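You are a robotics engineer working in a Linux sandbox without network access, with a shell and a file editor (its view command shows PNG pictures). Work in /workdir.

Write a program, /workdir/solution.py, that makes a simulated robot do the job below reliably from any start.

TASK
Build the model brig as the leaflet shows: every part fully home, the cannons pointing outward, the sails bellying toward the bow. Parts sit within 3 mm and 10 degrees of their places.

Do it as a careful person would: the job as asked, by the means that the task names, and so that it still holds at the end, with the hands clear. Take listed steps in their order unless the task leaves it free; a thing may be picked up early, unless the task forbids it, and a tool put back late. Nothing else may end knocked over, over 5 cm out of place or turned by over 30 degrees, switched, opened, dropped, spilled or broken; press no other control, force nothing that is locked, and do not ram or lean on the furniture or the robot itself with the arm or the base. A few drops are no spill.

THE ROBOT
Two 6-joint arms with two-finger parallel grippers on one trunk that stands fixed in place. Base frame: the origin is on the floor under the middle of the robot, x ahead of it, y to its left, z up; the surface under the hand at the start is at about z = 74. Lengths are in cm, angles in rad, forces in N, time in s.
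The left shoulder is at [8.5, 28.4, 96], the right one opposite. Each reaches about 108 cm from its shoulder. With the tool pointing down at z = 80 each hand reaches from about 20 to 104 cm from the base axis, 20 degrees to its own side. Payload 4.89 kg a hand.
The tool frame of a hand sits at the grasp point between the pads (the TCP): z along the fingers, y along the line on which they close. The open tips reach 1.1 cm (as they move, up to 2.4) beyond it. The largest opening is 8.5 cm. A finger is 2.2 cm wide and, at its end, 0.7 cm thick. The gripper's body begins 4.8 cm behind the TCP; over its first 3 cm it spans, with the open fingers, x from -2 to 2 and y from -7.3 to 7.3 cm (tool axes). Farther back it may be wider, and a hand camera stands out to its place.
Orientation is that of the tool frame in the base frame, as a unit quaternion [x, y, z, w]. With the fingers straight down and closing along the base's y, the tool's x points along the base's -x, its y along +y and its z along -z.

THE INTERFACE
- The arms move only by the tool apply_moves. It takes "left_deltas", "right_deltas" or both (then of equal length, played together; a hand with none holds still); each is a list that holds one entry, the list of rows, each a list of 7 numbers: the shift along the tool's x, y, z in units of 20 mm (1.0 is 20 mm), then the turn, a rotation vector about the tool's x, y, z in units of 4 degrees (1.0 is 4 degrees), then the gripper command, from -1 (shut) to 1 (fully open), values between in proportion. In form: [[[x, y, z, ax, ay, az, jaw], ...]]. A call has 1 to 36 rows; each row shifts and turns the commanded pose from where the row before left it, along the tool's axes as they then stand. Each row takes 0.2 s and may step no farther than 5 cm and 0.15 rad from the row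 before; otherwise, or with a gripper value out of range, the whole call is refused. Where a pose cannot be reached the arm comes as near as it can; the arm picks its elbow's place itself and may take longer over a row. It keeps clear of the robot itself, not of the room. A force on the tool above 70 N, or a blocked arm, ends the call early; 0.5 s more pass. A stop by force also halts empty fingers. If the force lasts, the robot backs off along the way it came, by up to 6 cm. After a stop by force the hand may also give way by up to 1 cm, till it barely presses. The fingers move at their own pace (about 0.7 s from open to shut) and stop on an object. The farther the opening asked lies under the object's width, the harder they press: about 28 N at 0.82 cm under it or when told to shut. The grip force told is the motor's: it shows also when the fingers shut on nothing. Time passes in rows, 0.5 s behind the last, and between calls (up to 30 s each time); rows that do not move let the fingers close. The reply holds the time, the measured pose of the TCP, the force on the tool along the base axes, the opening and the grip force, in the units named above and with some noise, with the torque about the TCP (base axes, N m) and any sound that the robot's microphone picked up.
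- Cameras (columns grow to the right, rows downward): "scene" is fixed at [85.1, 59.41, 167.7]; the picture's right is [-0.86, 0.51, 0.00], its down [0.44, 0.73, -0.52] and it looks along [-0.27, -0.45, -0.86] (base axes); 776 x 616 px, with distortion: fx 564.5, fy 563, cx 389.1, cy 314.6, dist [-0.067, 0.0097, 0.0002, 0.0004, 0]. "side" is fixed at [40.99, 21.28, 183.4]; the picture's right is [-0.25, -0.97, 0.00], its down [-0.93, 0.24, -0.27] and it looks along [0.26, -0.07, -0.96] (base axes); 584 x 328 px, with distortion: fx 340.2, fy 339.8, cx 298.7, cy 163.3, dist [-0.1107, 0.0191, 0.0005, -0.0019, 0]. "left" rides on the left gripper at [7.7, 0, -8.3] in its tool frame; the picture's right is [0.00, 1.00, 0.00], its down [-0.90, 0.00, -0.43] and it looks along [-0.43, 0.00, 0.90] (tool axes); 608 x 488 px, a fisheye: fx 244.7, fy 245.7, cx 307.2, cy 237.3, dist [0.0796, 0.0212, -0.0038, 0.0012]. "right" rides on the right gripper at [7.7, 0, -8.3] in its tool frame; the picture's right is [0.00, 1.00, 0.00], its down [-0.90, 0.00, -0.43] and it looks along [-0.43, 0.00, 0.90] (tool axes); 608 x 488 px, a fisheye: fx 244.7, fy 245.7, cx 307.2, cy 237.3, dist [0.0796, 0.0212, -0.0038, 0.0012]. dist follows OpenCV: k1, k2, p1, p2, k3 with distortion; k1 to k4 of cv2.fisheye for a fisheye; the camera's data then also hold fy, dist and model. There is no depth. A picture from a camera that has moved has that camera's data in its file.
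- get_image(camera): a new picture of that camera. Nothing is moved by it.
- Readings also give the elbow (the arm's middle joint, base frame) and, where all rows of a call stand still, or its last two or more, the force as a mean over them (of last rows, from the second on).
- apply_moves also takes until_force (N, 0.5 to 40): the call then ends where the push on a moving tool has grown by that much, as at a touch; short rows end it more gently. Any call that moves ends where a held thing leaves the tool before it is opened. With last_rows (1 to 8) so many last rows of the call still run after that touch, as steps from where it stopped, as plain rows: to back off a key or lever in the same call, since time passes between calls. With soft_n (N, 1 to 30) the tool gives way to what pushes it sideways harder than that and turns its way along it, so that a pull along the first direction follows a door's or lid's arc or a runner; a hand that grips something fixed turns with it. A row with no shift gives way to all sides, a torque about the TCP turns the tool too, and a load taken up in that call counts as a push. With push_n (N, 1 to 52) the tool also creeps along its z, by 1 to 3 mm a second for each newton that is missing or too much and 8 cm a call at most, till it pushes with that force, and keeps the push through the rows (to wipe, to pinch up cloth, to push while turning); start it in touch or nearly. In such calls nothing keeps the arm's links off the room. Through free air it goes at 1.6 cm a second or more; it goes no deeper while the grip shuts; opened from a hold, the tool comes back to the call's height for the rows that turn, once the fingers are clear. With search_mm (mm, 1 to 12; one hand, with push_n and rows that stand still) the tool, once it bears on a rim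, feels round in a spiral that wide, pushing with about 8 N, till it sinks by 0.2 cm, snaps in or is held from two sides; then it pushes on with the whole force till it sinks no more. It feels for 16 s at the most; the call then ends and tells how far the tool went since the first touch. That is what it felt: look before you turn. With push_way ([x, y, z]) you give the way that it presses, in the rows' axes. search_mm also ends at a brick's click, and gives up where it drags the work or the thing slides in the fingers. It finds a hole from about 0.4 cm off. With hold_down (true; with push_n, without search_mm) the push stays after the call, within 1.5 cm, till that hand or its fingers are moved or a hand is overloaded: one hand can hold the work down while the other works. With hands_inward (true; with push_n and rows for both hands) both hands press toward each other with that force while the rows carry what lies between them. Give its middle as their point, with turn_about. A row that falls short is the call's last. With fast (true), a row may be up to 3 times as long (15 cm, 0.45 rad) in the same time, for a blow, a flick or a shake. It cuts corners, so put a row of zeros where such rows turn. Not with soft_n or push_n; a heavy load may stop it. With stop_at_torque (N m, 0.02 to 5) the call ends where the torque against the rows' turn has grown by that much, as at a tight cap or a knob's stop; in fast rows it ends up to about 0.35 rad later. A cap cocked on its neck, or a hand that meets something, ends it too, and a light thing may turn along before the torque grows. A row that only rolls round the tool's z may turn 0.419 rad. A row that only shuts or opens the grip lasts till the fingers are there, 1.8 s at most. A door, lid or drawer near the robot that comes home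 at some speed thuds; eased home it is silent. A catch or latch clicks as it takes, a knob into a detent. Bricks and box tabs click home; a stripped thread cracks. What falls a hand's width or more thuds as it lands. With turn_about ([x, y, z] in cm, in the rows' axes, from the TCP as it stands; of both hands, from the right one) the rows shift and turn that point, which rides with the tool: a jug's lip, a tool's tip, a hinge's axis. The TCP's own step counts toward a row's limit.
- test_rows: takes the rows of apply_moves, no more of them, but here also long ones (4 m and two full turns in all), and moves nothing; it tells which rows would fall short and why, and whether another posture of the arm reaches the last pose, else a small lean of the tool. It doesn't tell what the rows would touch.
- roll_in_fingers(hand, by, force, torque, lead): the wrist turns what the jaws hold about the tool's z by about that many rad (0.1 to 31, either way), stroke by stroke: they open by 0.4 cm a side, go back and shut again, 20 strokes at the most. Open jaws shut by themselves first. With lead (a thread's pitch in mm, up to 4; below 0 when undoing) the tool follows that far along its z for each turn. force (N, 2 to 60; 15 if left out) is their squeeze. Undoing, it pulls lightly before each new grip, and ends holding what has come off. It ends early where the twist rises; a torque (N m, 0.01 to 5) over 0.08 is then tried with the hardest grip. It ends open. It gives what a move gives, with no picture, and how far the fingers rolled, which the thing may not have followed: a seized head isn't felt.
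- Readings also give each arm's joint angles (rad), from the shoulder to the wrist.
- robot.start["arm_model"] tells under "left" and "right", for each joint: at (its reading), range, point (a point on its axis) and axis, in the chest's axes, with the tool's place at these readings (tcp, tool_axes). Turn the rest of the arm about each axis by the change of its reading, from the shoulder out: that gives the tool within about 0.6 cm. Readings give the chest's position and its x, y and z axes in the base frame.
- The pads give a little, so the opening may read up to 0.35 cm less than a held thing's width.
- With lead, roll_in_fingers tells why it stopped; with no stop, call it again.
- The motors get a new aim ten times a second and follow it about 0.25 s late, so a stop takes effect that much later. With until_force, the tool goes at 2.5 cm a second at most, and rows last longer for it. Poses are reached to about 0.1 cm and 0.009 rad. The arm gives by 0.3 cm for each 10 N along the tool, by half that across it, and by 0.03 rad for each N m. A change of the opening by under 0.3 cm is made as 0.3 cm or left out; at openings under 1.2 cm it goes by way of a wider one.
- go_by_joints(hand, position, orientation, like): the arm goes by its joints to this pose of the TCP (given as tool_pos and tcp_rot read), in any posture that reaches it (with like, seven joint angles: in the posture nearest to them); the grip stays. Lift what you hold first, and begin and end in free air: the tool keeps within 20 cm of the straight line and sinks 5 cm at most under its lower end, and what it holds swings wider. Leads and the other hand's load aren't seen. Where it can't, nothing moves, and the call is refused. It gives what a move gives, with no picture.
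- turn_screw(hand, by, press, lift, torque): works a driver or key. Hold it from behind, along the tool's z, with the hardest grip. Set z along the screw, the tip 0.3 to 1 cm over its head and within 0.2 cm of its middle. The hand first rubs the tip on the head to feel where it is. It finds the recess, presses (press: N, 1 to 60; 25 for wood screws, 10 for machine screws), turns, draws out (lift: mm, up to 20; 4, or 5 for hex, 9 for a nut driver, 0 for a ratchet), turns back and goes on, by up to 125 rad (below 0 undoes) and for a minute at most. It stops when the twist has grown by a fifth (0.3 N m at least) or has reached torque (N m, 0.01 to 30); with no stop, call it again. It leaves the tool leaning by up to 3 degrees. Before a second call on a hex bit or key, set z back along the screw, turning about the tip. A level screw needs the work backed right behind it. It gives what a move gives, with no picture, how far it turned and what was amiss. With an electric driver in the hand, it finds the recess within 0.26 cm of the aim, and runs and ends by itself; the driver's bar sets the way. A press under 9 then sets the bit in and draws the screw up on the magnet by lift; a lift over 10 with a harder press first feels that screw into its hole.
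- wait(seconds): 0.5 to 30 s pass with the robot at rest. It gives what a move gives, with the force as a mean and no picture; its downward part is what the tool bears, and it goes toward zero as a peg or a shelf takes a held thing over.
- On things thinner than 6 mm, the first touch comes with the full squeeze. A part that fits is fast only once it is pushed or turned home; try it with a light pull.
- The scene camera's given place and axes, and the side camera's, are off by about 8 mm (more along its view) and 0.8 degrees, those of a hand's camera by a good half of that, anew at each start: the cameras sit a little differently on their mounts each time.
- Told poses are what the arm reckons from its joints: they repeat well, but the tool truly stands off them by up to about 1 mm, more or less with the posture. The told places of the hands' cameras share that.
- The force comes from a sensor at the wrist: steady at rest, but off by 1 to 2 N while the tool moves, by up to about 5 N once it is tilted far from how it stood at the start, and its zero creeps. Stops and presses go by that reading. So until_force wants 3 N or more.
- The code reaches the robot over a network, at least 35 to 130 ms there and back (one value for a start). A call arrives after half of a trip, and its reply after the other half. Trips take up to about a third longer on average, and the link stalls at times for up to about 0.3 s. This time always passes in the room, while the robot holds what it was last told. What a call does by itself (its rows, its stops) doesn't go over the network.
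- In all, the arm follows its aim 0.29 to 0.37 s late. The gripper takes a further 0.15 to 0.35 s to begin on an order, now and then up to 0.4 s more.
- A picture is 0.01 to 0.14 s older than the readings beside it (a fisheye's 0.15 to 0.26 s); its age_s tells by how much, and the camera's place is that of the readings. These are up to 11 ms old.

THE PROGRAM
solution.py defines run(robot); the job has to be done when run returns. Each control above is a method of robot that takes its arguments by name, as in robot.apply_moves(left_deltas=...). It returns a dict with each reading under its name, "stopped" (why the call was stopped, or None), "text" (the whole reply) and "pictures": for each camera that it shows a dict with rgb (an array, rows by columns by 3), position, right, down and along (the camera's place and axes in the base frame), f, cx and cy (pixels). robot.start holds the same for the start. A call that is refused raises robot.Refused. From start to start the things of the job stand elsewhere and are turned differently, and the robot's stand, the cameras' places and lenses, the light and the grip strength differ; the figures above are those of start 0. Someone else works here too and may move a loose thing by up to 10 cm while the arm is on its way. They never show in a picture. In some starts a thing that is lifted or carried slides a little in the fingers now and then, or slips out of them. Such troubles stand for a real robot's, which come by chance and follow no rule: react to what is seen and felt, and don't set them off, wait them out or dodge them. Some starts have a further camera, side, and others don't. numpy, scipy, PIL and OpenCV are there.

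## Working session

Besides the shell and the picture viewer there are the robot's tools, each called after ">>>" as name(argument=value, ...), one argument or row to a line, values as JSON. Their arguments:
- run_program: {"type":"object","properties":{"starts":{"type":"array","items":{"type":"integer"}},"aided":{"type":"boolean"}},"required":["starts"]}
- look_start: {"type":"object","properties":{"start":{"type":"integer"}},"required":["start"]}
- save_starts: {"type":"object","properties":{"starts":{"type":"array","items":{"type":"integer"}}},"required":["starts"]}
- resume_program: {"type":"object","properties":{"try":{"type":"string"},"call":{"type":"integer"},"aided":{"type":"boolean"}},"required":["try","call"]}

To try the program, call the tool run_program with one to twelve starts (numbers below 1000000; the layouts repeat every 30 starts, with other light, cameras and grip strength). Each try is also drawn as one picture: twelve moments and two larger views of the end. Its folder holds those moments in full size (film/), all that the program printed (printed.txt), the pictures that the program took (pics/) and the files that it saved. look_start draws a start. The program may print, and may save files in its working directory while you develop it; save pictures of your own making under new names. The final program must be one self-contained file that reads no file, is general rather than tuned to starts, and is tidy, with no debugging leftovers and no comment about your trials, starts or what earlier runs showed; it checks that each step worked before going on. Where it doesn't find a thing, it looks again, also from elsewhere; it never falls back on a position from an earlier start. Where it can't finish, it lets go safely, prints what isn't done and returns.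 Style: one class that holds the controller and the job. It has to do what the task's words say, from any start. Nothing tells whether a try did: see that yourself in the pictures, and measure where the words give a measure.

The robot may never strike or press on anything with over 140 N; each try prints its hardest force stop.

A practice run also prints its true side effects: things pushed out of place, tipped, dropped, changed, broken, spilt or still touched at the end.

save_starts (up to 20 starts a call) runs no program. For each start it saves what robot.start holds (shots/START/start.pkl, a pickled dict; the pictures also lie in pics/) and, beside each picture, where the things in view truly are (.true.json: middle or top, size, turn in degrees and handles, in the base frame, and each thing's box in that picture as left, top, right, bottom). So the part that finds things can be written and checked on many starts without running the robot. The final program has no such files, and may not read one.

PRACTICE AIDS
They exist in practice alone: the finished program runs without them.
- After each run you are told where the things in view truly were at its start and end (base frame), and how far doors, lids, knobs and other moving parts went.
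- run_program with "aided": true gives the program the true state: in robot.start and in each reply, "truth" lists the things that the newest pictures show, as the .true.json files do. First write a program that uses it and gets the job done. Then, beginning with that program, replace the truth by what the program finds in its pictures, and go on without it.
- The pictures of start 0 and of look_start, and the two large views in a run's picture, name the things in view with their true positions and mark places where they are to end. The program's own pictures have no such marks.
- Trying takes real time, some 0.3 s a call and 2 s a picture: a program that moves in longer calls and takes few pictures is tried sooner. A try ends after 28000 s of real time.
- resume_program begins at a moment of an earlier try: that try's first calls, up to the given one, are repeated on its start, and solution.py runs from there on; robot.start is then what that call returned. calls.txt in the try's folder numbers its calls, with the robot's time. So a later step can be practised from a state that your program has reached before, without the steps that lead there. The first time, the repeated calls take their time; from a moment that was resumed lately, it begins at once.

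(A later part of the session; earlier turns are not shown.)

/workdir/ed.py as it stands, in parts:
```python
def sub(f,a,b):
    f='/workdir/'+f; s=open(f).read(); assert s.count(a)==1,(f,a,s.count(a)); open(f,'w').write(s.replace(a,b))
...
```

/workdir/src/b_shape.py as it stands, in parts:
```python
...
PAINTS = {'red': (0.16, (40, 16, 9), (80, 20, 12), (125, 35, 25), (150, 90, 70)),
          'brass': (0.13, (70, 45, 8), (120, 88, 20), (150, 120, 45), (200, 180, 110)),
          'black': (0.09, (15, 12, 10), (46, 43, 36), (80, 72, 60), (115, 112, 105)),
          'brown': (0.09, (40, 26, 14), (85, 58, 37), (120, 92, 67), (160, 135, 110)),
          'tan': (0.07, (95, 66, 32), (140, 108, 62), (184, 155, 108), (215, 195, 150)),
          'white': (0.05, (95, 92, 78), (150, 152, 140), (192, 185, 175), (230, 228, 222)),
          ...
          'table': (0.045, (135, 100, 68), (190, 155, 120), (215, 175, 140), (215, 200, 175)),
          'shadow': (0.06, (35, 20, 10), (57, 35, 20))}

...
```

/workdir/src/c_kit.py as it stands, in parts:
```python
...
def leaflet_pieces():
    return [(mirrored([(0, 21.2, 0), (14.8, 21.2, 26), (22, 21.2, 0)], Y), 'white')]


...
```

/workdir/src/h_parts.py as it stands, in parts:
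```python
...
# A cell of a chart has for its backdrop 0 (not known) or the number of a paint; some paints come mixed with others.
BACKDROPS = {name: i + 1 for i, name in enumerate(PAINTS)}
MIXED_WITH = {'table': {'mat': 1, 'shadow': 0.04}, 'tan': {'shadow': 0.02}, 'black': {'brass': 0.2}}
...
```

```bash
cd /workdir && cat src/p_plan.py src/q_do.py
```

```text
    # ---- choosing a grip

    def seat_place(self, seat):
        return self.hull.place @ seat.offset

    def opening_at(self, hand, tool, width, thing, extras, margin):
        """The first of these extra openings with which the fingers get to the tool's pose and away; else None."""
        if min(self.room(hand, nudged(tool, up * Z), width, skip=[thing]) for up in (0, 2.5)) < margin:
            return None
        for extra in extras:
            if width + extra <= FULL_OPENING and all(
                    self.room(hand, tool @ pose(-back * Z), width + extra, skip=[thing]) > need
                    for back, need in ((0, 0.14), (1.2, 0.2), (3, 0.3), (6, 0.6))):
                return width + extra
        return None

    def plan(self, thing, start, goals, rise=2.0, ceiling=POOR_GRIP):
        """The best hand and grip to take a part from start to one of the goals, with `rise` of room above it."""
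        kind, options = thing.kind, []
        grips = grips_of(kind)
        picks = start @ grips.tools

        def awkward(tools):
            tilt = np.degrees(np.arccos(np.clip(-tools[:, 2, 2], -1, 1)))
            corners = carry(tools, grips.tips)
            low = (corners[..., 2] - self.floor(corners)).min(1)
            return np.where((tilt < 68) & (low > 0.12), (tilt / 40) ** 1.5 + 0.1 * (low < 0.25), np.inf)

        holding = grips.costs + 1.5 * (grips.tools[:, :3, 0] @ kind.eye_side < -0.1) + 0.5 * awkward(picks)
        for g, goal in enumerate(goals):
            costs = holding + awkward(goal @ grips.tools)
            options += [(costs[i], g, i) for i in np.flatnonzero(costs < ceiling)]

        @functools.cache
        def strain(hand, g, i):
            tool, up = (picks[i], kind.depth + 1) if g is None else (goals[g] @ grips.tools[i], rise)
            postures = [arm_posture(hand, p) for p in (tool, nudged(tool, up * Z), tool @ pose(-6 * Z))]
            if not all(postures) or max(abs(p.roll) for p in postures) > 2.85:
                return np.inf
            spare = min(p.spare for p in postures)
            failures = sum(g is None and side == hand and angle_between(tool, other) < 25 for side, other in kind.failed)
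            return np.inf if spare < 1.2 else 1 / spare + 0.02 * abs(postures[0].roll) + 0.6 * failures

        @functools.cache
        def opening(hand, g, i):
            tool, extras = (picks[i], (1.6, 0.8)) if g is None else (goals[g] @ grips.tools[i], (0.9, 0.5))
            return self.opening_at(hand, tool, grips.widths[i], thing, extras, 0.12 if ceiling <= GOOD_GRIP else 0.05)

        best = None
        for cost, g, i in sorted(options):
            if best and cost >= best.cost - 0.12:
                break
            for hand in HANDS:
                limit = (best.cost if best else ceiling) - cost - strain(hand, None, i)
                if (limit > 0 and grip_fits(kind, i) and strain(hand, g, i) < limit
                        and opening(hand, None, i) and opening(hand, g, i)):
                    best = Record(cost=cost + strain(hand, None, i) + strain(hand, g, i), thing=thing, hand=hand,
                                  tool=grips.tools[i], width=grips.widths[i], index=g, goal=goals[g], seat=None,
                                  opening=opening(hand, None, i), release=opening(hand, g, i))
        return best

    def plan_seating(self, thing, start, seats, ceiling):
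        """The best plan that takes a part from start straight into one of these seats."""
        choices = [(seat, variant) for seat in seats for variant in thing.kind.variants]
        plan = self.plan(thing, start, [self.seat_place(seat) @ variant for seat, variant in choices],
                         thing.kind.depth + 2, ceiling)
        if plan:
            plan.seat, plan.variant = choices[plan.index]
        return plan

    def free_places(self, thing):
        """Poses in which a part could be laid on the barest spot of the mat that both hands reach."""
        spots = carry(self.mat, level_grid((0, 0), 2 * MAT_HALF - 9, 1.5, 0).reshape(-1, 3))
        apart = KDTree(self.obstacles([thing])[:, :2]).query(spots[:, :2])[0]
        spot = spots[(np.minimum(apart, thing.shape.radius + 7) - 0.06 * norm(spots - (55, 0, MAT_TOP))).argmax()]
        return [pose(spot) @ spin(Z, yaw) @ rest.place
                for rest in rests_of(thing.kind) if not rest.stand for yaw in range(0, 360, 45)]

    def plan_relay(self, thing, seats):
        """The first move for a part that no good grip takes straight to a seat: mostly, to lay it otherwise."""
        places = self.free_places(thing)
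        for ceiling in (GOOD_GRIP, POOR_GRIP):
            ready = [place for place in places if self.plan_seating(thing, place, seats, ceiling - 0.3)]
            plan = self.plan_seating(thing, thing.place, seats, ceiling) or self.plan(thing, thing.place, ready)
            if plan:
                return plan
        while places:
            plan = self.plan(thing, thing.place, places)
            if not plan or self.plan(thing, places.pop(plan.index), ready):
                return plan
        return None

    def plan_clearing(self, thing):
        """A plan that takes a loose neighbour out of a part's way."""
        for other in sorted(self.loose(), key=lambda other: norm(other.place[:3, 3] - thing.place[:3, 3])):
            if other is not thing and not other.rest.stand and norm(other.place[:3, 3] - thing.place[:3, 3]) < 10:
                plan = self.plan(other, other.place, self.free_places(other))
                if plan:
                    return plan
        return None

    def plan_push(self, thing):
        """A stroke of the shut fingers that pushes a part toward the open: the hand, its first pose and its shift."""
        cloud, centre = carry(thing.place, thing.shape.cloud), carry(thing.place, thing.rest.centre)
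        others, level = KDTree(self.obstacles([thing])[:, :2]), self.floor(centre)

        def apart(shift):
            return others.query((cloud + shift)[:, :2], distance_upper_bound=8)[0].min(initial=8)

        ways = [carry(spin(Z, heading), X) for heading in range(0, 360, 15)]
        ways = [way for way in ways if min(apart(1.5 * way), apart(PUSH * way)) >= min(apart(0), 2)
                and self.floor(centre + PUSH * way) <= level and over_mat(self.mat, centre + PUSH * way, (-2, 15))]
        for way in sorted(ways, key=lambda way: -apart(PUSH * way)):
            line = cloud[abs((cloud - centre) @ np.cross(Z, way)) < 1.4]
            behind = centre + (((line - centre) @ way).min() - 1.6) * way
            for lean, toward, yaw in itertools.product((0, 25, 45), range(0, 360, 45), range(-135, 181, 45)):
                tool = spin(Z, toward) @ spin(Y, lean) @ spin(Z, yaw - toward) @ DOWN
                tool[:3, 3] = *behind[:2], self.floor(behind) + 0.3 + 0.02 * lean
                tool = tool @ pose(-tip_of(0) * Z)
                for hand in HANDS * (lean > 0 or toward == 0):
                    if (all(self.room(hand, tool @ pose(-back * Z), 0) > 0.15 for back in (0, 1.5, 3, 6)) and all(
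                            self.room(hand, nudged(tool, far * way), 0, skip=[thing]) > 0.15 for far in (2, 4, PUSH + 1))):
                        return Record(hand=hand, tool=tool, shift=(PUSH + 1) * way)
        return None

    def next_move(self, seats):
        """The best plan toward filling one of these seats; None if there is none."""
        parts = self.loose(seats[0].kind)
        plans = list(filter(None, [self.plan_seating(thing, thing.place, seats, GOOD_GRIP) for thing in parts]))
        if plans:
            return min(plans, key=lambda plan: plan.cost)
        detours = itertools.chain((self.plan_relay(thing, seats) for thing in parts), map(self.plan_clearing, parts))
        return next(filter(None, detours), None)

    # ---- handling a part

    def approach(self, plan):
        """Goes to just above a part. Tells whether it and its neighbours still lie as they did."""
        thing, was = plan.thing, plan.thing.place
        if not self.travel(plan.hand, was @ plan.tool @ pose(-6 * Z), plan.opening):
            return False
        view = self.snap(plan.hand)
        gone = self.forget_gone([view])
        if gone:
            self.rescan(gone[0].place[:3, 3], gone[0].kind)
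            return False
        others = self.solids(thing)
        place, share = fit_part(thing, [view], others)
        if share > 0.25 and not thing.upright:
            place = fit_part(thing, [view] + thing.views, others)[0]
        self.note('approach', share, inverse(was) @ place)
        thing.sure = share > 0.25 and norm(place[:3, 3] - was[:3, 3]) < 0.8 and angle_between(place, was) < 12
        if thing.sure:
            self.relocate(thing, place)
        return thing.sure

    def grasp(self, plan):
        """Takes up a part from just above it. Tells whether it is in the hand."""
        thing, hand = plan.thing, plan.hand
        tool, thing.sure = thing.place @ plan.tool, False
        self.move(hand, tool @ pose(-2.5 * Z))
        if self.move(hand, tool, 0.5, until_force=8) and norm(self.tool(hand)[:3, 3] - tool[:3, 3]) < 0.4:
            self.set_jaw(hand, 0)
            if abs(self.width(hand) - plan.width + 0.1) < 0.4:
                grip, meant = inverse(self.tool(hand)) @ thing.place, inverse(plan.tool)
                grip = swing(grip[:3, :3] @ meant[1, :3], Y) @ pose(-tip_of(plan.width) * Z) @ grip
                thing.grip = pose((0, meant[1, 3] - grip[1, 3], tip_of(plan.width))) @ grip
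                thing.width, self.load[hand] = self.width(hand), thing
                self.remove(thing)
                self.move(hand, nudged(self.tool(hand), max(thing.kind.depth + 0.8, 2) * Z), 0.6)
                return True
            self.set_jaw(hand, plan.opening)
        self.move(hand, self.tool(hand) @ pose(-6 * Z))
        return False

    def holds(self, hand):
        """Whether the hand's load is still between its fingers as it was."""
        return abs(self.width(hand) - self.load[hand].width) < 0.25

    def is_empty(self, hand):
        """Whether the fingers shut on nothing."""
        self.set_jaw(hand, 0)
        return self.width(hand) < 0.15

    def refit_load(self, hand, view):
        """Fits the held part to the hand's picture; it may have slid or tipped in the fingers."""
        thing, tool, fits = self.load[hand], self.tool(hand), []
        pads = carry(tool, 1.5 * Z)
        for slip in itertools.product((0, -0.25, 0.25), (0, 0.3, 0.6), (0, -4, 4, -8, 8)):
            aside, down, tip = slip
            guess = nudged(tool @ thing.grip, aside * tool[:3, 0] - down * Z, np.radians(tip) * tool[:3, 1], pads)
            stiffness = springs((0.1, 0.04, 0.1 if down else 0.02), (0.4, 2 if tip else 1, 1), tool)
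            place, share = fit_edges(thing.shape, guess, [view], stiffness, about=pads)
            fits.append(Record(place=place, merit=share - 0.07 * any(slip) - 0.04 * np.count_nonzero(slip)))
        thing.grip = inverse(tool) @ max(fits, key=lambda fit: fit.merit).place
        self.note('load', fits[0].merit, max(fit.merit for fit in fits))

    def sight_seat(self, seat, view, hand):
        """Where this hand's picture shows a seat, by the deck or by the mast under it; None if it does not."""
        load, hull = self.load[hand], self.hull.place
        others = self.solids(self.hull, *[other.part for other in seat.under]) + [(load.shape, self.tool(hand) @ load.grip)]
        if not seat.under:
            return self.seat_place(seat) if self.sight_deck(view, self.seat_place(seat)[:3, 3], others) else None
        rig = make_shape([(carry(other.offset, corners), paint)
                          for other in seat.under for corners, paint in other.kind.shape.pieces], 0.3)
        fits = []
        for shift in 0.2 * np.array([0 * X, X, -X, Y, -Y]):
            place, share = fit_edges(rig, nudged(hull, shift), [view], springs((0.2, 0.2, 0.02), [0.02] * 3), others,
                                     reaches=(5, 3, 2, 1.5))
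            fits.append(Record(place=place, merit=share - 0.3 * norm(shift)))
        best = max(fits, key=lambda fit: fit.merit)
        self.note('support', best.merit, (best.place - hull)[:2, 3])
        return best.place @ seat.offset if best.merit > 0.3 else None

    def settle_at(self, hand, goal, up):
        """Comes down on a pose exactly; small steps stick, so a miss is made good from higher up."""
        self.move(hand, goal, 0.5)
        for _ in range(2):
            miss = goal[:3, 3] - self.tool(hand)[:3, 3]
            if norm(miss - (miss @ up) * up) < 0.04 and angle_between(self.tool(hand), goal) < 0.4:
                break
            above = nudged(goal, up)
            self.follow(hand, [above, above] + between(above, goal, 0.5) + [goal])

    def press(self, hand, way, force, **options):
        tool = self.tool(hand)
        self.follow(hand, [tool, tool], push_n=force, push_way=[float(v) for v in way @ tool[:3, :3]], **options)

    def push_home(self, hand, place, search):
        """Lowers the held part into a seat by touch and pushes it home. Tells whether it went all the way."""
        thing, up = self.load[hand], place[:3, 2]

        def gap():
            return (inverse(place) @ self.tool(hand) @ thing.grip)[2, 3]

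        self.move(hand, nudged(self.tool(hand), -(gap() + 0.5) * up), 0.1 + thing.kind.depth / 20, until_force=6)
        self.note('touch', gap())
        if gap() > 0.2 and self.holds(hand):
            self.press(hand, -up, 12, search_mm=search)
            self.note('searched', gap())
        for force, slack in ((15, 0.1), (30, min(thing.kind.depth / 2, 0.35))):
            if gap() > 0.22 + thing.kind.depth / 4 or not self.holds(hand):
                break
            self.press(hand, -up, force)
            self.press(hand, -up, 2)
            self.note('pushed', force, gap())
            if gap() < slack:
                return True
        return False

    def insert(self, plan):
        """Sets the held part into its seat; each new try looks from higher up and feels wider. Tells whether it is home."""
        thing, hand, depth = plan.thing, plan.hand, plan.seat.kind.depth

        def tool_at(place, height):
            return place @ pose(height * Z) @ plan.variant @ inverse(thing.grip)

        for attempt, search in enumerate((3, 5, 5, 7)):
            if not self.travel(hand, tool_at(self.seat_place(plan.seat), depth + 1.6 + attempt)) or not self.holds(hand):
                break
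            view = self.snap(hand)
            self.refit_load(hand, view)
            place = self.sight_seat(plan.seat, view, hand)
            if place is None and attempt == 0:
                self.refind_ship(hand)
                continue
            place = self.seat_place(plan.seat) if place is None else place
            self.settle_at(hand, tool_at(place, depth + 0.4), place[:3, 2])
            if self.push_home(hand, place, search):
                return True
            self.move(hand, nudged(self.tool(hand), (tool_at(place, depth + 1.6) - self.tool(hand))[2, 3] * Z), 0.5)
            if not self.holds(hand):
                break
        return False

    def release(self, hand, place, opening):
        """Lets the held part go, where it stands at this place, and draws the hand away."""
        thing, self.load[hand] = self.load[hand], None
        thing.place = place
        self.add(thing)
        self.set_jaw(hand, opening)
        self.move(hand, self.tool(hand) @ pose(-6 * Z), 1.5)

    def set_down(self, hand, place, opening):
        """Lays the held part down at a place, by touch."""
        thing = self.load[hand]
        height = 1.5 + thing.kind.depth * bool(thing.rest.stand)
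        if self.travel(hand, nudged(place, height * Z) @ inverse(thing.grip)) and self.holds(hand):
            self.refit_load(hand, self.snap(hand))
            self.move(hand, nudged(place, height * Z) @ inverse(thing.grip))
        if not self.is_empty(hand):
            corners = carry(self.tool(hand) @ thing.grip, thing.shape.corners)
            self.move(hand, nudged(self.tool(hand), (TABLE_TOP - 0.5 - corners[:, 2].min()) * Z), 0.2, until_force=4)
            self.release(hand, self.tool(hand) @ thing.grip, max(opening, self.width(hand) + 0.5))

    def push_free(self, thing):
        """Pushes a part that the fingers do not get hold of toward the open. Tells whether it could."""
        plan = not thing.rest.stand and thing.place[2, 3] < DECK_TOP - 1 and self.plan_push(thing)
        if not plan or not self.travel(plan.hand, plan.tool @ pose(-6 * Z), 0):
            return False
        if self.move(plan.hand, plan.tool, 0.5, until_force=6):
            self.move(plan.hand, nudged(plan.tool, plan.shift), 0.5, until_force=8)
            self.relocate(thing, nudged(thing.place, 0.8 * (self.tool(plan.hand) - plan.tool)[:3, 3]))
        self.move(plan.hand, self.tool(plan.hand) @ pose(-6 * Z))
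        thing.sure = False
        return True

    def shows(self, thing, views):
        """Whether a fitted part's colours and edges show in these pictures or, failing that, in closer ones."""
        def bear_out(views):
            share = fit_edges(thing.shape, thing.place, views, springs([0.08] * 3, (1, 1, 2)), self.solids(thing))[1]
            self.note('shows', thing.kind.name, share, likeness(thing, views, self.solids()) + 5 * (share - 0.25))
            return likeness(thing, views, self.solids()) + 5 * (share - 0.25) > 0

        return bear_out(views) or bear_out(self.look_round(carry(thing.place, thing.shape.middle), 20, 25))

    def carry_out(self, plan):
        """Takes a part to its seat, or to where it is laid down on the way. Tells whether that worked."""
        thing, hand = plan.thing, plan.hand
        if not self.approach(plan) or not self.grasp(plan):
            return False
        if plan.seat and self.insert(plan):
            self.release(hand, self.seat_place(plan.seat), plan.release)
            if self.shows(thing, [self.snap(hand)]):
                thing.loose, plan.seat.part = False, thing
            else:
                self.remove(thing)
                self.rescan(thing.place[:3, 3], thing.kind)
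            return not thing.loose
        if not self.is_empty(hand):
            self.set_down(hand, *((thing.place, plan.opening) if plan.seat else (plan.goal, plan.release)))
        if self.load[hand]:
            self.load[hand], lost = None, self.tool(hand)[:3, 3]
            self.set_jaw(hand, 4)
            self.rescan(lost, thing.kind)
            self.search(thing.kind)
        return not plan.seat

    # ---- the build

    def fill(self, seats):
        """Carries out one step of the leaflet. Tells whether all its seats are filled."""
        kind = seats[0].kind
        for _ in range(7 + 3 * len(seats)):
            free = [seat for seat in seats if seat.part is None]
            if not free:
                break
            for _ in range(2):
                if not self.loose(kind):
                    self.search(kind)
                for thing in self.loose(kind):
                    if not thing.sure:
                        self.examine(thing)
            # The hand can bring a fallen sail to the aft mast only, so the fore mast is rigged first.
            plan = self.next_move(free[:1] if kind.stand else free)
            if plan:
                tried = plan.hand, plan.thing.place @ plan.tool
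                kind.failed = [] if self.carry_out(plan) else kind.failed + [tried]
                if len(kind.failed) % 4 == 3 and any(thing is plan.thing for thing in self.loose()):
                    self.push_free(plan.thing)
            elif not any(map(self.push_free, self.loose(kind))):
                break
        return all(seat.part for seat in seats)

    def inspect(self):
        """Looks the finished ship over; a seat whose part does not show counts as empty."""
        views = self.look_round(carry(self.hull.place, 8 * Z), 30, 30)
        for seat in self.seats:
            if not self.shows(seat.part, views):
                seat.part = None

    def build(self):
        try:
            if self.survey() and all(map(self.fill, self.steps)):
                self.inspect()
        except self.robot.Refused as refusal:
            print('The robot refused a move:', refusal)
        for hand in HANDS:
            if self.load[hand]:
                self.set_down(hand, self.load[hand].place, 0)
            self.park(hand)
        undone = [seat.kind.name for seat in self.seats if seat.part is None]
        print('Not fitted: ' + ', '.join(undone) if undone else 'The brig is built.')
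```

```bash
cd /workdir && cat dev_tail.py det.sh t8.py lib.py devlib.py ed.py
```

```text
import pickle, time, builtins, traceback
np.set_printoptions(precision=2, suppress=True, linewidth=200)
_log = open('log.txt', 'w')
def log(*a): builtins.print(*[round(float(x), 3) if isinstance(x, (float, np.floating)) else x for x in a], file=_log, flush=True)
NAMES={'ship cannon':'cannon','ship boat':'boat','ship helm':'helm','thick mast':'mast'}
def truth_place(x):
    n=NAMES.get(x['name'],x['name']); c=x['centre']; z=x['foot_top_z'][0]; p=pose((c[0],c[1],z))@spin(Z,x['yaw'])
    if n=='cannon': p=p@spin(Z,180)@pose((0,-0.75,0))
    if n=='pennant': p=p@pose((-1.3,0,0))
    if 'sail' in n:
        p=p@pose((-0.8,0,0)); p[2,3]=x['foot_top_z'][1]-1.72
    return n,p
def brief(p): return f'{p[:3,3]} {np.degrees(turn_of(p)).round(1)}'

class Spy:
    def __init__(s, robot): s.r=robot; s.start=robot.start; s.Refused=robot.Refused; s.n=0; s.shots=[]; s.cases=[]; s.truth={}; s.last=robot.start; s.keep(robot.start); s.t=0
    def keep(s, r):
        for x in r.get('truth') or []: s.truth[x['name'],tuple(x['centre'])]=x
    def apply_moves(s, **k):
        r=s.r.apply_moves(**k); s.n+=1; h='left' if 'left_deltas' in k else 'right'; s.last=r
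        o={a:b for a,b in k.items() if 'deltas' not in a and a!='push_way'}
        log(f"  [{s.n}] t={r['clock']:.0f}",h[0],len(k[h+'_deltas'][0]),o or '',np.array(r[h+'_tool_pos']),'F',r[h+'_contact_force'],'w',r[h+'_grip_width'],(r['stopped'] or '')[:150])
        for k2 in r:
            if 'sound' in k2 or 'heard' in k2: log('SOUND',k2,r[k2])
        return r
    def get_image(s, camera):
        r=s.r.get_image(camera=camera); s.n+=1; s.keep(r)
        p=dict(r['pictures'][camera]); p['cam']=camera; p['last']={k:v for k,v in s.last.items() if k not in('pictures','arm_model','truth')}; p['truth']=r.get('truth'); p['n']=s.n
        p['rgb']=cv2.imencode('.png',p['rgb'],[cv2.IMWRITE_PNG_COMPRESSION,1])[1]
        s.shots.append(p); log(f'  [{s.n}] picture',len(s.shots)-1,camera)
        return r

def show(x): return brief(x) if isinstance(x,np.ndarray) and x.shape==(4,4) else x
def about(t): return f'{t.kind.name} {brief(t.place)} up {t.place[2,2]:.2f} sc {t.score:.0f} sh {t.share:.2f} {"sure" if t.sure else "UNSURE"}'
class Dev(BrigBuilder):
    def note(self,*a): log(*map(show,a))
    def snap(self,hand):
        v=super().snap(hand); v.n=len(self.robot.shots)-1; s=self.robot.shots[-1]
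        s['world']=[(t.kind.name if t.kind else 'hull' if t is self.hull else None,t.place.copy(),t.loose) for t in self.things]
        s['load']=self.load[hand] and (self.load[hand].kind.name,self.load[hand].grip.copy())
        return v
    def refit_load(self,hand,view):
        a=self.load[hand].grip; super().refit_load(hand,view); b=self.load[hand].grip
        log('refit_load',0,'shift',b[:3,3]-a[:3,3],'turn',np.degrees(turn_of(b@inverse(a))))
    def discover(self,views,ground,kind=None):
        m=[k.name for k in self.missing()]
        self.robot.cases.append(dict(views=[v.n for v in views],low=ground.low,high=ground.high,kind=kind and kind.name,missing=m,mat=self.mat,world=[(t.kind.name if t.kind else t.shape.pieces,t.place) for t in self.things]))
        f=super().discover(views,ground,kind); log('DISCOVER',len(views),'views, case',len(self.robot.cases)-1,'views, missing',m if len(m)<9 else len(m),'cpu',time.process_time())
        for t in f: log('   found',about(t))
        return f
    def forget_gone(self,views):
        g=super().forget_gone(views)
        if g: log('GONE',[about(t) for t in g])
        return g
    def carry_out(self,p):
        x=p.thing; log('=====',x.kind.name,'SEAT' if p.seat else 'RELAY',brief(x.place),p.hand,'cost',p.cost,'w',p.width,p.opening,p.release,'tool',brief(p.tool),'cpu',time.process_time())
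        self.seating=bool(p.seat); ok=super().carry_out(p)
        if not ok: log('FAILED',x.kind.name)
        return ok
    def go(self,hand,goal):
        x=self.load[hand]
        if 'DROP' in globals() and x and self.seating and x.kind.name not in self.dropped:
            self.dropped.add(x.kind.name); poses=self.route(hand,goal)
            if poses and self.rng.random()<DROP:
                n=max(2,int(len(poses)*self.rng.uniform(*WHEN))); self.follow(hand,poses[:n])
                log('DROPPING',x.kind.name,'rel hull',(self.tool(hand)@x.grip-self.hull.place)[:3,3]); self.set_jaw(hand,x.width+2.5); self.set_jaw(hand,0); return False
        return super().go(hand,goal)
    def push_free(self,thing):
        log('PUSH_FREE',about(thing)); ok=super().push_free(thing); log('PUSHED_FREE',ok,brief(thing.place)); return ok
    def step_out(self,hand):
        ok=super().step_out(hand); log('STEP_OUT',ok); return ok
    def route(self,hand,goal):
        r=super().route(hand,goal)
        if not r: log('NO ROUTE',hand,brief(goal))
        return r
for _n in ('examine','rescan','sweep','refind_ship','set_down','inspect'):
    def _f(self,*a,_n=_n,**k): log(_n.upper()); return getattr(BrigBuilder,_n)(self,*a,**k)
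    setattr(Dev,_n,_f)
def run(robot):
    spy=Spy(robot); d=Dev(spy)
    if 'SKIP' in globals():
        d.inspect=lambda:0; fill=d.fill
        d.fill=lambda seats: seats[0].kind.name in SKIP or fill(seats[:1] if 'ONE' in globals() else seats)
    d.dropped=set(); d.rng=np.random.default_rng(int(1000*sum(robot.start['left_tool_pos']))+int(robot.start['pictures']['left']['rgb'].sum()))
    if 'DROP' in globals():
        fill0=d.fill; d.inspect=lambda:0
        def fill1(seats):
            ok=fill0(seats)
            if not ok: log('STEP FAILED',seats[0].kind.name)
            return ok or not seats[0].kind.stand and not seats[0].under
        d.fill=fill1
    try: d.build()
    except Exception: log(traceback.format_exc()); raise
    finally:
        for i in range(0,len(spy.shots),60): pickle.dump(spy.shots[i:i+60],open(f'shots{i//60:02d}.pkl','wb'))
        pickle.dump(dict(shots=[],cases=spy.cases,mount=d.mount,hull=d.hull.place,mat=d.mat,truth=list(spy.truth.values())),open('shots.pkl','wb')); log('cpu',time.process_time())
cd /workdir; R=$(ls -d runs/01[2-9]_* runs/02*_* 2>/dev/null | grep -v "015_\|016_\|013_start33" | xargs -n1 basename | while read r; do [ -f runs/$r/shots.pkl ] && echo $r; done | awk -F_ '!s[$2]++')
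A=$(echo "$R" | awk 'NR%2'); B=$(echo "$R" | awk 'NR%2==0'); python3 t8.py $A > h1.txt 2>&1 & python3 t8.py $B > h2.txt 2>&1; wait; cat h1.txt h2.txt | cut -c1-200
from devlib import *
import re
kinds=make_kinds(); hs=make_shape(hull_pieces(),0.5); ls=make_shape(leaflet_pieces(),1.2)
wanted=[s.kind for st in make_seats(kinds) for s in st]
for r in sys.argv[1:]:
    D=loadrun(r); L=open(f'runs/{r}/log.txt').read(); m=re.search(r'DISCOVER (\d+) views',L)
    n=int(m[1]) if m else 20; last=int(re.findall(r'picture (\d+)',L[:m.start()])[-1]) if m else 19
    V=[view_at(D,i) for i in range(last+1-n,last+1)]; t=time.process_time()
    w=[p for nm,p,_ in V[-1].s.get('world',[]) if nm=='hull']; hull=w[0] if w else D['hull']
    m=find_mat(V,hull); l,q=find_leaflet(V,m)
    g=bench_ground(m,m[:3,3],MAT_HALF+13); F=find_parts(wanted,V,g,[(hs,hull),(ls,l)]); t=time.process_time()-t
    left=list(F); bad=[]
    for x in all_truth(int(r.split('start')[1])%30):
        n,p=truth_place(x); c=[f for f in left if f.kind.name==n and norm(carry(f.place,f.shape.middle)[:2]-x['centre'][:2])<1.2]
        if not c: bad.append(f"MISSED {n} {x['centre']} {x['tilt']}"); continue
        f=c[0]; left=[o for o in left if o is not f]; tilt=np.degrees(np.arccos(np.clip(f.place[2,2],-1,1)))
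        a=min(angle_between(f.place,p@v) for v in f.kind.variants); d=f.place[:3,3]-p[:3,3]
        if (x['tilt']>5 and abs(tilt-x['tilt'])>8) or (x['tilt']<=5 and (a>6 or norm(d)>0.35)): bad.append(f"{n} tilt {x['tilt']}/{tilt:.0f} ang {a:.0f} d {d.round(2)} sc {f.score:.0f} sh {f.share:.2f} sure {f.sure}")
    print(r,'cpu',round(t,1),'n',len(F),'unsure',sum(not f.sure for f in F),'extra',[(f.kind.name,f.place[:3,3].round().tolist(),float(round(f.place[2,2],2)),round(f.score),float(round(f.share,2))) for f in left],*['\n      '+b for b in bad],flush=True)
import glob,pickle,json,time,sys
exec(''.join(open(f).read() for f in sorted(glob.glob('/workdir/src/[a-y]_*.py'))))
from mont import mont
np.set_printoptions(precision=3,suppress=True,linewidth=160)
def load(run): return pickle.load(open(f'/workdir/runs/{run}/shots.pkl','rb'))
def tool_of(r,h):
    p=pose(r[h+'_tool_pos']); p[:3,:3]=Rotation.from_quat(r[h+'_tcp_rot']).as_matrix(); return p
def overlay(v,items,size=300,half=None,flip=False,centre=None):
    uvs=[project(v,carry(pl,outline(sh,carry(inverse(pl),v.pose[:3,3]))[0])) for sh,pl in items]
    uv=uvs[0] if len(uvs) and len(uvs[0]) else np.array([[300.,240]])
    c=(uv.min(0)+uv.max(0))/2 if centre is None else np.array(centre); h=half or (uv.max(0)-uv.min(0)).max()/2+8; s=size/2/h*(-1 if flip else 1)
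    im=cv2.warpAffine(np.ascontiguousarray(v.rgb[...,::-1]),np.array([[s,0,size/2-s*c[0]],[0,s,size/2-s*c[1]]]),(size,size),flags=cv2.INTER_CUBIC)
    for u in uvs:
        for q in (u-c)*s+size/2: cv2.circle(im,tuple(np.round(q).astype(int)),0,(255,0,255),1)
    return im
def loadrun(run):
    D=pickle.load(open(f'/workdir/runs/{run}/shots.pkl','rb'))
    for f in sorted(glob.glob(f'/workdir/runs/{run}/shots[0-9]*.pkl')): D['shots']+=pickle.load(open(f,'rb'))
    return D
def view_at(D,i,mount=None):
    s=dict(D['shots'][i]); s['rgb']=cv2.imdecode(s['rgb'],1); h=s['cam']; r=s['last']; o=HANDS[h=='left']
    v=make_view(s,D['mount'][h] if mount is None else mount,[(hand_solid(r[h+'_grip_width']).screen,tool_of(r,h)),(hand_solid(r[o+'_grip_width']),tool_of(r,o))])
    v.tool=tool_of(r,h); v.s=s; return v
from lib import *
NAMES={'ship cannon':'cannon','ship boat':'boat','ship helm':'helm','thick mast':'mast'}
def all_truth(k):
    out={}
    for f in glob.glob(f'/workdir/shots/{k}/pics/*.true.json'):
        for x in json.load(open(f))['things']: out[x['name'],tuple(x['centre'])]=x
    return list(out.values())
def truth_place(x):
    n=NAMES.get(x['name'],x['name']); c=x['centre']; z=x['foot_top_z'][0]; p=pose((c[0],c[1],z))@spin(Z,x['yaw'])
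    if n=='cannon': p=p@spin(Z,180)@pose((0,-0.75,0))
    if n=='pennant': p=p@pose((-1.3,0,0))
    if 'sail' in n:
        p=p@pose((-0.8,0,0)); p[2,3]=x['foot_top_z'][1]-1.72
    return n,p
def fake_world(b,tr):
    b.mat=Record(place=b.hull.place@pose((1.5,-4.5,-7.3)),half=np.array([44,18.]))
    for x in tr:
        n,p=truth_place(x); k=b.kinds[n]
        if x['tilt']>10: 
            b.add(Record(kind=None,shape=make_shape([(box(5,5,0,3),'red')],0.5),place=p,loose=False)); continue
        b.add(Record(kind=k,shape=k.shape,place=p,loose=True,resting=True))
        if k.stand: b.add(Record(kind=None,shape=k.stand.shape,place=p@k.stand.place,loose=False))
    b.add(Record(kind=None,shape=make_shape([(box(0.2,70,0,30),'white')],1.0),place=pose(b.hull.place[:3,3]+(15,-5,-8))@spin(Y,30),loose=False))
def sub(f,a,b):
    f='/workdir/'+f; s=open(f).read(); assert s.count(a)==1,(f,a,s.count(a)); open(f,'w').write(s.replace(a,b))
def between(f,a,b,new):
    f='/workdir/'+f; s=open(f).read(); i=s.index(a); j=s.index(b,i) if b else len(s); open(f,'w').write(s[:i]+new+s[j:])
```

```bash
cd /workdir && python3 - <<'E'
from ed import *
sub('src/b_shape.py',"""          'shadow': (0.06, (35, 20, 10), (57, 35, 20))}""","""          'shadow': (0.06, (35, 20, 10), (57, 35, 20)),
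          'print': (0.1, (192, 185, 175))}""")
sub('src/h_parts.py',"BACKDROPS = {name: i + 1 for i, name in enumerate(PAINTS)}","BACKDROPS = {name: 0 if name == 'print' else i + 1 for i, name in enumerate(PAINTS)}")
sub('src/c_kit.py',"(22, 21.2, 0)], Y), 'white')]","(22, 21.2, 0)], Y), 'print')]")
E
time bash det.sh
```

```text
012_start33 cpu 32.2 n 17 unsure 4 extra [('pennant', [61.0, -15.0, 75.0], 1.0, 10, 0.54)] 
      pennant tilt 0/76 ang 177 d [-0.01  0.66  0.44] sc 8 sh 0.46 sure False
012_start35 cpu 13.3 n 17 unsure 3 extra [('pennant', [50.0, -40.0, 75.0], 1.0, 9, 0.4)]
012_start42 cpu 13.0 n 17 unsure 5 extra [('cannon', [83.0, 36.0, 74.0], 0.95, 18, 0.48), ('pennant', [51.0, -32.0, 75.0], 1.0, 10, 0.48)] 
      MISSED cannon [83.9, 35.4, 75.4] 21
012_start45 cpu 20.8 n 17 unsure 3 extra [('pennant', [85.0, -39.0, 75.0], 1.0, 11, 0.53)]
012_start50 cpu 15.4 n 17 unsure 5 extra [('pennant', [53.0, -15.0, 75.0], 1.0, 7, 0.43)] 
      cannon tilt 0/9 ang 9 d [0.12 0.22 0.06] sc 14 sh 0.47 sure False
012_start56 cpu 12.6 n 17 unsure 5 extra [('pennant', [53.0, -41.0, 75.0], 1.0, 10, 0.41)]
014_start37 cpu 13.3 n 17 unsure 4 extra [('pennant', [51.0, -39.0, 75.0], 1.0, 8, 0.55)]
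018_start32 cpu 12.1 n 17 unsure 5 extra [('pennant', [61.0, -41.0, 75.0], 1.0, 10, 0.53)]
012_start34 cpu 17.9 n 17 unsure 2 extra [('pennant', [53.0, -25.0, 75.0], 1.0, 9, 0.49)]
012_start36 cpu 12.0 n 17 unsure 2 extra [('pennant', [58.0, -44.0, 75.0], 1.0, 11, 0.55)]
012_start44 cpu 13.8 n 17 unsure 3 extra [('pennant', [61.0, -21.0, 75.0], 1.0, 10, 0.52)]
012_start47 cpu 12.6 n 17 unsure 4 extra [('pennant', [81.0, -18.0, 75.0], 1.0, 11, 0.63)]
012_start53 cpu 12.3 n 17 unsure 4 extra [('pennant', [64.0, -46.0, 75.0], 1.0, 10, 0.4)]
012_start58 cpu 11.8 n 17 unsure 5 extra [('pennant', [63.0, -49.0, 75.0], 1.0, 8, 0.57)]
018_start31 cpu 11.8 n 17 unsure 3 extra [('pennant', [57.0, -16.0, 75.0], 1.0, 9, 0.57)]
real	2m1.666s
user	3m47.863s
sys	0m1.380s
```

```bash
cd /workdir && cat t9.py; echo ------; cat t24.py; echo -----; cat sumlog.py; cat endview.py
```

```text
from devlib import *
import lib, os
def tilt(p): return round(float(np.degrees(np.arccos(np.clip(-p[2,2],-1,1)))))
for r in sys.argv[1:]:
    b=BrigBuilder(Record(start={})); 
    if r.isdigit():
        tr=all_truth(int(r)); m=[x for x in tr if x['name']=='thick mast']; x0=m[0]['centre'][0]-6; y0=max(x['centre'][1] for x in m)+33.6
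        b.hull.place=pose((x0,y0,DECK_TOP))@spin(Z,-90); b.add(b.hull); b.mat=pose((x0-5,y0-2,MAT_TOP)); b.add(fixture(make_shape(leaflet_pieces(),1.2),pose((x0+15,y0,74))))
        for x in tr:
            n,p=truth_place(x); k=b.kinds[n]
            if x['tilt']>10: continue
            rest=[q for q in rests_of(k) if q.place[2,2]>0.99][-1]
            b.add(Record(kind=k,shape=k.shape,place=p,loose=True,rest=rest))
            if k.stand: b.add(fixture(k.stand.shape,p@k.stand.place))
    else:
        D=loadrun(r); b.hull.place=D['hull']; b.add(b.hull); V=[view_at(D,i) for i in range(20)]
        b.mat=find_mat(V,b.hull.place); b.add(fixture(make_shape(leaflet_pieces(),1.2),find_leaflet(V,b.mat)[0]))
        b.discover(V,bench_ground(b.mat,b.mat[:3,3],MAT_HALF+13))
    out=[]; T=time.process_time()
    for seats in b.steps:
        for _ in range(12):
            free=[s for s in seats if s.part is None]
            if not free: break
            if not b.loose(seats[0].kind): 
                free[0].part=Record(place=b.seat_place(free[0])); continue
            t=time.process_time(); p=b.next_move(free); t=time.process_time()-t
            if not p: out.append(f'NOPLAN {seats[0].kind.name} {[x.place[:3,3].round(1) for x in b.loose(seats[0].kind)]} {t:.0f}s'); [setattr(s,'part',Record(place=b.seat_place(s))) for s in free]; break
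            x=p.thing
            if not p.seat or p.cost>1.8 or t>3: out.append(f"{x.kind.name}{'' if p.seat else ' RELAY'} {p.hand[0]} c{p.cost:.1f} w{p.width} up{x.place[2,2]:.1f}->{p.goal[2,2]:.1f} t{tilt(x.place@p.tool)}/{tilt(p.goal@p.tool)} {t:.0f}s")
            b.relocate(x,p.goal)
            if p.seat: p.seat.part=x; x.loose=False
    print(r,f'cpu {time.process_time()-T:.0f}:',' | '.join(out),flush=True)
------
# kinematic harness: drop a part of some kind in each rest at random, see whether plan + routes get it seated
from devlib import *
import os
def tilt(p): return round(float(np.degrees(np.arccos(np.clip(-p[2,2],-1,1)))))
class Fake(BrigBuilder):
    def __init__(s):
        super().__init__(Record(start={})); s.tools={h:pose((38,62*k,106))@spin(Z,40*k)@DOWN for h,k in (('left',1),('right',-1))}; s.out=[]
    def note(s,*a): pass
    def tool(s,h): return s.tools[h]
    def width(s,h): return s.jaw[h] if s.jaw[h]>0 else getattr(s,'w',0)
    def follow(s,h,poses,**o): s.tools[h]=poses[-1]; return True
    def snap(s,h): return None
    def approach(s,p):
        s.w=p.width-0.1; s.p=p
        ok=s.travel(p.hand,p.thing.place@p.tool@pose(-6*Z),p.opening)
        x=p.thing; s.out.append(f"{'S' if p.seat else 'R'}{p.hand[0]} c{p.cost:.1f} w{p.width} t{tilt(x.place@p.tool)}/{tilt(p.goal@p.tool)}"+('' if p.seat else f' ->{p.goal[2,2]:.1f}')+('' if ok else ' NOROUTE-pick'))
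        return ok
    def route(s,h,g):
        r=super().route(h,g)
        if not r: s.out.append('NOROUTE')
        return r
    def refit_load(s,h,v): pass
    def sight_seat(s,seat,v,h): return s.seat_place(seat)
    def push_home(s,h,place,search): s.tools[h]=place@s.p.variant@inverse(s.load[h].grip); return True
    def set_down(s,h,place,opening):
        t=s.load[h]
        if s.travel(h,nudged(place,1.5*Z)@inverse(t.grip)): s.tools[h]=place@inverse(t.grip); s.release(h,place,opening); t.rest=min((r for r in rests_of(t.kind) if not r.stand),key=lambda r:norm(r.place[2,:3]-place[2,:3])); s.relocate(t,jig(place,t.rest))
        else: s.out.append('STUCK'); s.release(h,t.place,opening)
    def push_free(s,t):
        s.w=0; a=t.place; T=time.process_time(); ok=super().push_free(t); s.out.append(f'PUSH {ok} {(t.place-a)[:2,3].round()} {time.process_time()-T:.0f}s')
        if ok: s.relocate(t,nudged(t.place,turn=NOISE.normal()*0.3*Z,about=carry(t.place,t.rest.centre)))
        return ok
    def step_out(s,h):
        ok=super().step_out(h); s.out.append(f'STEP {ok}'); return ok
    def examine(s,t): t.sure=True
    def search(s,k): pass
    def shows(s,*a): return True
NOISE=np.random.default_rng(1)
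def jig(p,rest): return p if p[2,2]>0.99 else nudged(p,NOISE.normal(size=3)*0.04,np.radians(NOISE.normal(size=3)*1.5)*(1 if 'sail' not in rest.kind.name else 0.2)+np.radians(NOISE.normal()*2.5)*p[:3,1]*('sail' in rest.kind.name),carry(p,rest.centre))
B=Fake(); KINDS=B.kinds
def world(r):
    b=Fake.__new__(Fake); b.__dict__.update(B.__dict__); b.things=[]; b.cloud=None; b.out=[]; b.load=dict.fromkeys(HANDS); b.tools={h:pose((38,62*k,106))@spin(Z,40*k)@DOWN for h,k in (('left',1),('right',-1))}; b.jaw=dict.fromkeys(HANDS,4.)
    for s in b.seats: s.part=None
    for k in b.kinds.values(): k.failed=[]
    tr=all_truth(int(r)); m=[x for x in tr if x['name']=='thick mast']; x0=m[0]['centre'][0]-6; y0=max(x['centre'][1] for x in m)+33.6
    b.hull.place=pose((x0,y0,DECK_TOP))@spin(Z,-90); b.add(b.hull); b.mat=pose((x0-5,y0-2,MAT_TOP)); b.add(fixture(make_shape(leaflet_pieces(),1.2),pose((x0+15,y0,74))))
    for x in tr:
        n,p=truth_place(x); k=b.kinds[n]
        if x['tilt']>10: continue
        rest=[q for q in rests_of(k) if q.place[2,2]>0.99][-1]
        b.add(Record(kind=k,shape=k.shape,place=p,loose=True,rest=rest,sure=True))
        if k.stand: b.add(fixture(k.stand.shape,p@k.stand.place))
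    return b
def scenario(name,ri,seed):
    rng=np.random.default_rng(seed); b=world(rng.integers(30)); k=b.kinds[name]
    for seats in b.steps:
        mine=seats[0].kind is k
        order=sorted(seats,key=lambda s:s.offset[0,3]*(1 if "FORE" in os.environ else -1)) if 'sail' in name else [seats[i] for i in rng.permutation(len(seats))]
        for s in order[:len(seats)-mine]:
            ls=b.loose(s.kind); t=ls[0] if ls else Record(kind=s.kind,shape=s.kind.shape)
            if not ls: b.add(t)
            t.place=b.seat_place(s); t.loose=False; s.part=t
        if mine: break
    ls=b.loose(k); start=ls[0].place[:3,3] if ls else b.mat[:3,3]+(-8,20,0)
    for t in ls: b.remove(t)
    b.cloud=None; rest=[r for r in rests_of(k) if not r.stand][ri]
    for it in range(2000):
        at=start+rng.uniform(0,1)*(b.hull.place[:3,3]-start)+rng.normal(size=3)*(5+it/20); at[2]=MAT_TOP
        p=pose(at)@spin(Z,rng.uniform(0,360))@rest.place; c=carry(p,k.shape.cloud)
        if over_mat(b.mat,c,0).all() and KDTree(b.obstacles()[:,:2]).query(c[:,:2])[0].min()>(0.1 if seed%4==3 else 2): break
    b.add(Record(kind=k,shape=k.shape,place=jig(p,rest),loose=True,rest=rest,sure=True))
    return b,seats,p
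if __name__=='__main__':
    N=int(sys.argv[1]); V='-v' in sys.argv
    for name in [a for a in sys.argv[2:] if a!='-v'] or KINDS:
        for ri,rest in enumerate([r for r in rests_of(KINDS[name]) if not r.stand]):
            res=[]; T=time.process_time()
            for seed in range(N):
                b,seats,p=scenario(name,ri,seed+100*ri); t=time.process_time(); ok=b.fill(seats); t=time.process_time()-t
                res.append(str(sum(o[0] in 'SR' and o[1] in 'lr' for o in b.out)) if ok else 'X')
                if not ok or V or any('NOROUTE' in o or 'PUSH' in o for o in b.out): print('    ',seed,'ok' if ok else 'FAIL',(p[:2,3]-b.hull.place[:2,3]).round(0),b.hull.place[:2,3].round(0),' | '.join(b.out[:9]),f'{t:.0f}s')
            print(name,rest.place[2,:3].round(2),' '.join(res),f'cpu {(time.process_time()-T)/N:.1f}',flush=True)
-----
import sys,re
full='-v' in sys.argv
def sq(l): return re.sub(r'\s+',' ',l).replace('[ ','[').replace(' ]',']')
for run in [a for a in sys.argv[1:] if a!='-v']:
    print('##',run); line=''; odd=False; t=0
    def flush():
        if line and (full or odd): print(line)
    for l in open(f'runs/{run}/log.txt'):
        l=sq(l.rstrip()); w=l.split()
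        if not w: continue
        if l.startswith('====='):
            flush(); m=re.search(r'===== (\D+) (SEAT|RELAY) \[.*\] (left|right) cost (\S+) w (\S+)',l); line=f't{t} {m[1]} {m[2][0]} {m[3][0]} c{float(m[4]):.1f} w{m[5]}:'; odd=False
        elif l.startswith(' ['):
            m=re.search(r't=(\d+)',l); t=m[1] if m else t
            if re.search(r' w [-\d.]+ \S',l):
                msg=re.split(r' w [-\d.]+ ',l)[-1]
                if 'it sank and' not in msg and 'as much as was asked' not in msg and 'search' not in msg and 'felt' not in msg: line+=f' STOP{w[0]}'+msg[:80]; odd=True
        elif w[0]=='approach': line+=f' A{float(w[1]):.2f}'; odd|=float(w[1])<0.3
        elif w[0]=='load': slid=float(w[2])>float(w[1]); line+=f' L{float(w[1]):.2f}'+(f'>{float(w[2]):.2f}' if slid else ''); odd|=slid or float(w[1])<0.25
        elif w[0]=='refit_load': line+=l[l.index('['):l.index(']')+1] if not slid else l[l.index('['):]
        elif w[0]=='shows': line+=f' H{float(w[-1]):.1f}'; odd|=float(w[-1])<0
        elif w[0] in('hull','calibrated'): line+=f' {w[0]} {w[1]}'; odd|=float(w[1])<0.65
        elif w[0]=='INSPECT': flush(); line='INSPECT'; odd=False
        elif w[0]=='rims': line+=f' R{w[1]}/{float(w[2]):.2f}'; odd|=float(w[2])<0.3
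        elif w[0]=='support': line+=f' S{float(w[1]):.2f}'; odd|=float(w[1])<0.25
        elif w[0] in('touch','searched','repushed'): line+=f' {w[0][0]}{float(w[1]):.2f}'; odd|=w[0]=='repushed' and not -0.8<float(w[1])<0.3 or w[0]=='searched'
        elif w[0]=='pushed': line+=f' p{w[1]}:{float(w[2]):.2f}'; odd|=not -0.3<float(w[2])<0.1
        elif w[0]=='seated':
            m=re.search(r' ([\d.]+) (\[.*?\]) (\[.*\])',l); line+=f' H{float(m[1]):.2f}{m[2]}'+(m[3] if max(abs(float(x)) for x in m[3][1:-1].split())>2 else ''); odd|=float(m[1])<0.25 or max(abs(float(x)) for x in m[2][1:-1].split())>0.2
        elif w[0]=='found':
            if 'EXAMINE' in line or 'RESCAN' in line or 'SWEEP' in line and 'SEAT' in line: line+=' F:'+re.sub(r'\] \[.*\]',']',l[7:])
        elif w[0]=='DISCOVER': pass
        elif w[0]=='EXAMINE': line+=' EXAMINE'
        elif w[0]=='SWEEP' and not line: pass
        elif w[0]=='cpu': flush(); line=''; print('end t',t,l)
        else: line+=' '+l[:150]; odd=True
    flush()
from lib import *
ims=[]
for r in sys.argv[1:]:
    D=loadrun(r); L=open(f'runs/{r}/log.txt').read().split('INSPECT')
    import re
    idx=[int(x) for x in re.findall(r'picture (\d+)',L[-1])][:3] if len(L)>1 else [len(D['shots'])-1]
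    best=None
    for i in idx:
        v=view_at(D,i); hull=[p for n,p,_ in v.s['world'] if n=='hull'][0]; w=abs(unit(v.pose[:3,3]-hull[:3,3])@hull[:3,1])
        if best is None or w>best[0]: best=w,v,hull
    _,v,hull=best; c=project(v,carry(hull,9*Z)); im=overlay(v,[],520,half=170,centre=c); cv2.putText(im,r,(5,20),0,0.7,(0,255,255),2); ims.append(im)
ims+=[np.zeros_like(ims[0])]*(-len(ims)%3)
cv2.imwrite('o.png',np.vstack([np.hstack(ims[i:i+3]) for i in range(0,len(ims),3)]))
```

```bash
cd /workdir && (python3 t9.py $(seq 0 14) > h1.txt 2>&1 & python3 t9.py $(seq 15 29) > h2.txt 2>&1; wait); cat h1.txt h2.txt | cut -c1-220
```

```text
0 cpu 16: cannon l c0.6 w1.6 up1.0->1.0 t0/0 3s | cannon RELAY l c1.7 w1.6 up1.0->1.0 t15/15 6s
1 cpu 27: cannon l c0.6 w1.6 up1.0->1.0 t0/0 6s | cannon l c0.6 w1.6 up1.0->1.0 t0/0 4s | cannon RELAY l c2.8 w4.1 up1.0->1.0 t0/0 11s
2 cpu 5: 
3 cpu 32: cannon l c0.6 w1.6 up1.0->1.0 t0/0 3s | cannon RELAY l c2.8 w4.1 up1.0->1.0 t0/0 7s | boat RELAY l c2.8 w5.9 up1.0->1.0 t0/0 13s
4 cpu 4: 
5 cpu 19: cannon RELAY l c2.8 w4.1 up1.0->1.0 t0/0 10s
6 cpu 25: cannon r c0.6 w1.6 up1.0->1.0 t0/0 3s | cannon RELAY l c1.8 w1.6 up1.0->1.0 t30/30 10s | boat l c2.5 w2.2 up1.0->1.0 t45/45 4s
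7 cpu 43: cannon l c0.6 w1.6 up1.0->1.0 t0/0 3s | cannon l c0.6 w1.6 up1.0->1.0 t0/0 3s | cannon l c0.7 w1.6 up1.0->1.0 t0/0 4s | cannon RELAY l c2.8 w4.1 up1.0->1.0 t0/0 13s | boat RELAY l c2.8 w5.9 up1.0->1.0 t0/0 17s
8 cpu 6: 
9 cpu 32: cannon l c0.7 w1.6 up1.0->1.0 t0/0 8s | cannon r c0.7 w1.6 up1.0->1.0 t0/0 6s | cannon l c1.6 w1.6 up1.0->1.0 t15/15 4s | cannon RELAY r c3.1 w4.1 up1.0->1.0 t15/15 12s | narrow sail l c2.0 w1.44 up1.0->1.0 t30
10 cpu 7: 
11 cpu 5: 
12 cpu 4: 
13 cpu 25: cannon l c0.6 w1.6 up1.0->1.0 t0/0 4s | cannon l c0.7 w1.6 up1.0->1.0 t0/0 3s | cannon RELAY l c2.5 w1.6 up1.0->1.0 t30/30 5s | cannon RELAY l c2.9 w4.1 up1.0->1.0 t0/0 8s
14 cpu 5: 
15 cpu 9: 
16 cpu 26: cannon RELAY l c1.0 w1.6 up1.0->1.0 t0/0 7s | boat RELAY l c2.8 w5.9 up1.0->1.0 t0/0 12s
17 cpu 4: 
18 cpu 6: 
19 cpu 7: cannon l c2.1 w1.6 up1.0->1.0 t30/30 1s
20 cpu 4: 
21 cpu 3: 
22 cpu 20: cannon l c0.7 w1.6 up1.0->1.0 t0/0 3s | cannon l c0.7 w1.6 up1.0->1.0 t0/0 3s | cannon RELAY l c2.8 w4.1 up1.0->1.0 t0/0 9s
23 cpu 4: 
24 cpu 34: cannon l c0.6 w1.6 up1.0->1.0 t0/0 6s | cannon l c0.8 w1.6 up1.0->1.0 t0/0 5s | cannon l c2.1 w1.6 up1.0->1.0 t30/30 4s | cannon RELAY l c2.8 w4.1 up1.0->1.0 t0/0 16s
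25 cpu 32: cannon r c0.6 w1.6 up1.0->1.0 t0/0 4s | cannon l c0.6 w1.6 up1.0->1.0 t0/0 3s | cannon l c0.8 w1.6 up1.0->1.0 t0/0 5s | cannon RELAY r c2.8 w4.1 up1.0->1.0 t0/0 17s
26 cpu 4: 
27 cpu 22: cannon l c0.6 w1.6 up1.0->1.0 t0/0 4s | cannon RELAY l c2.9 w4.1 up1.0->1.0 t0/0 11s
28 cpu 4: 
29 cpu 14: cannon l c0.6 w1.6 up1.0->1.0 t0/0 3s | cannon l c1.6 w1.6 up1.0->1.0 t15/15 3s
```

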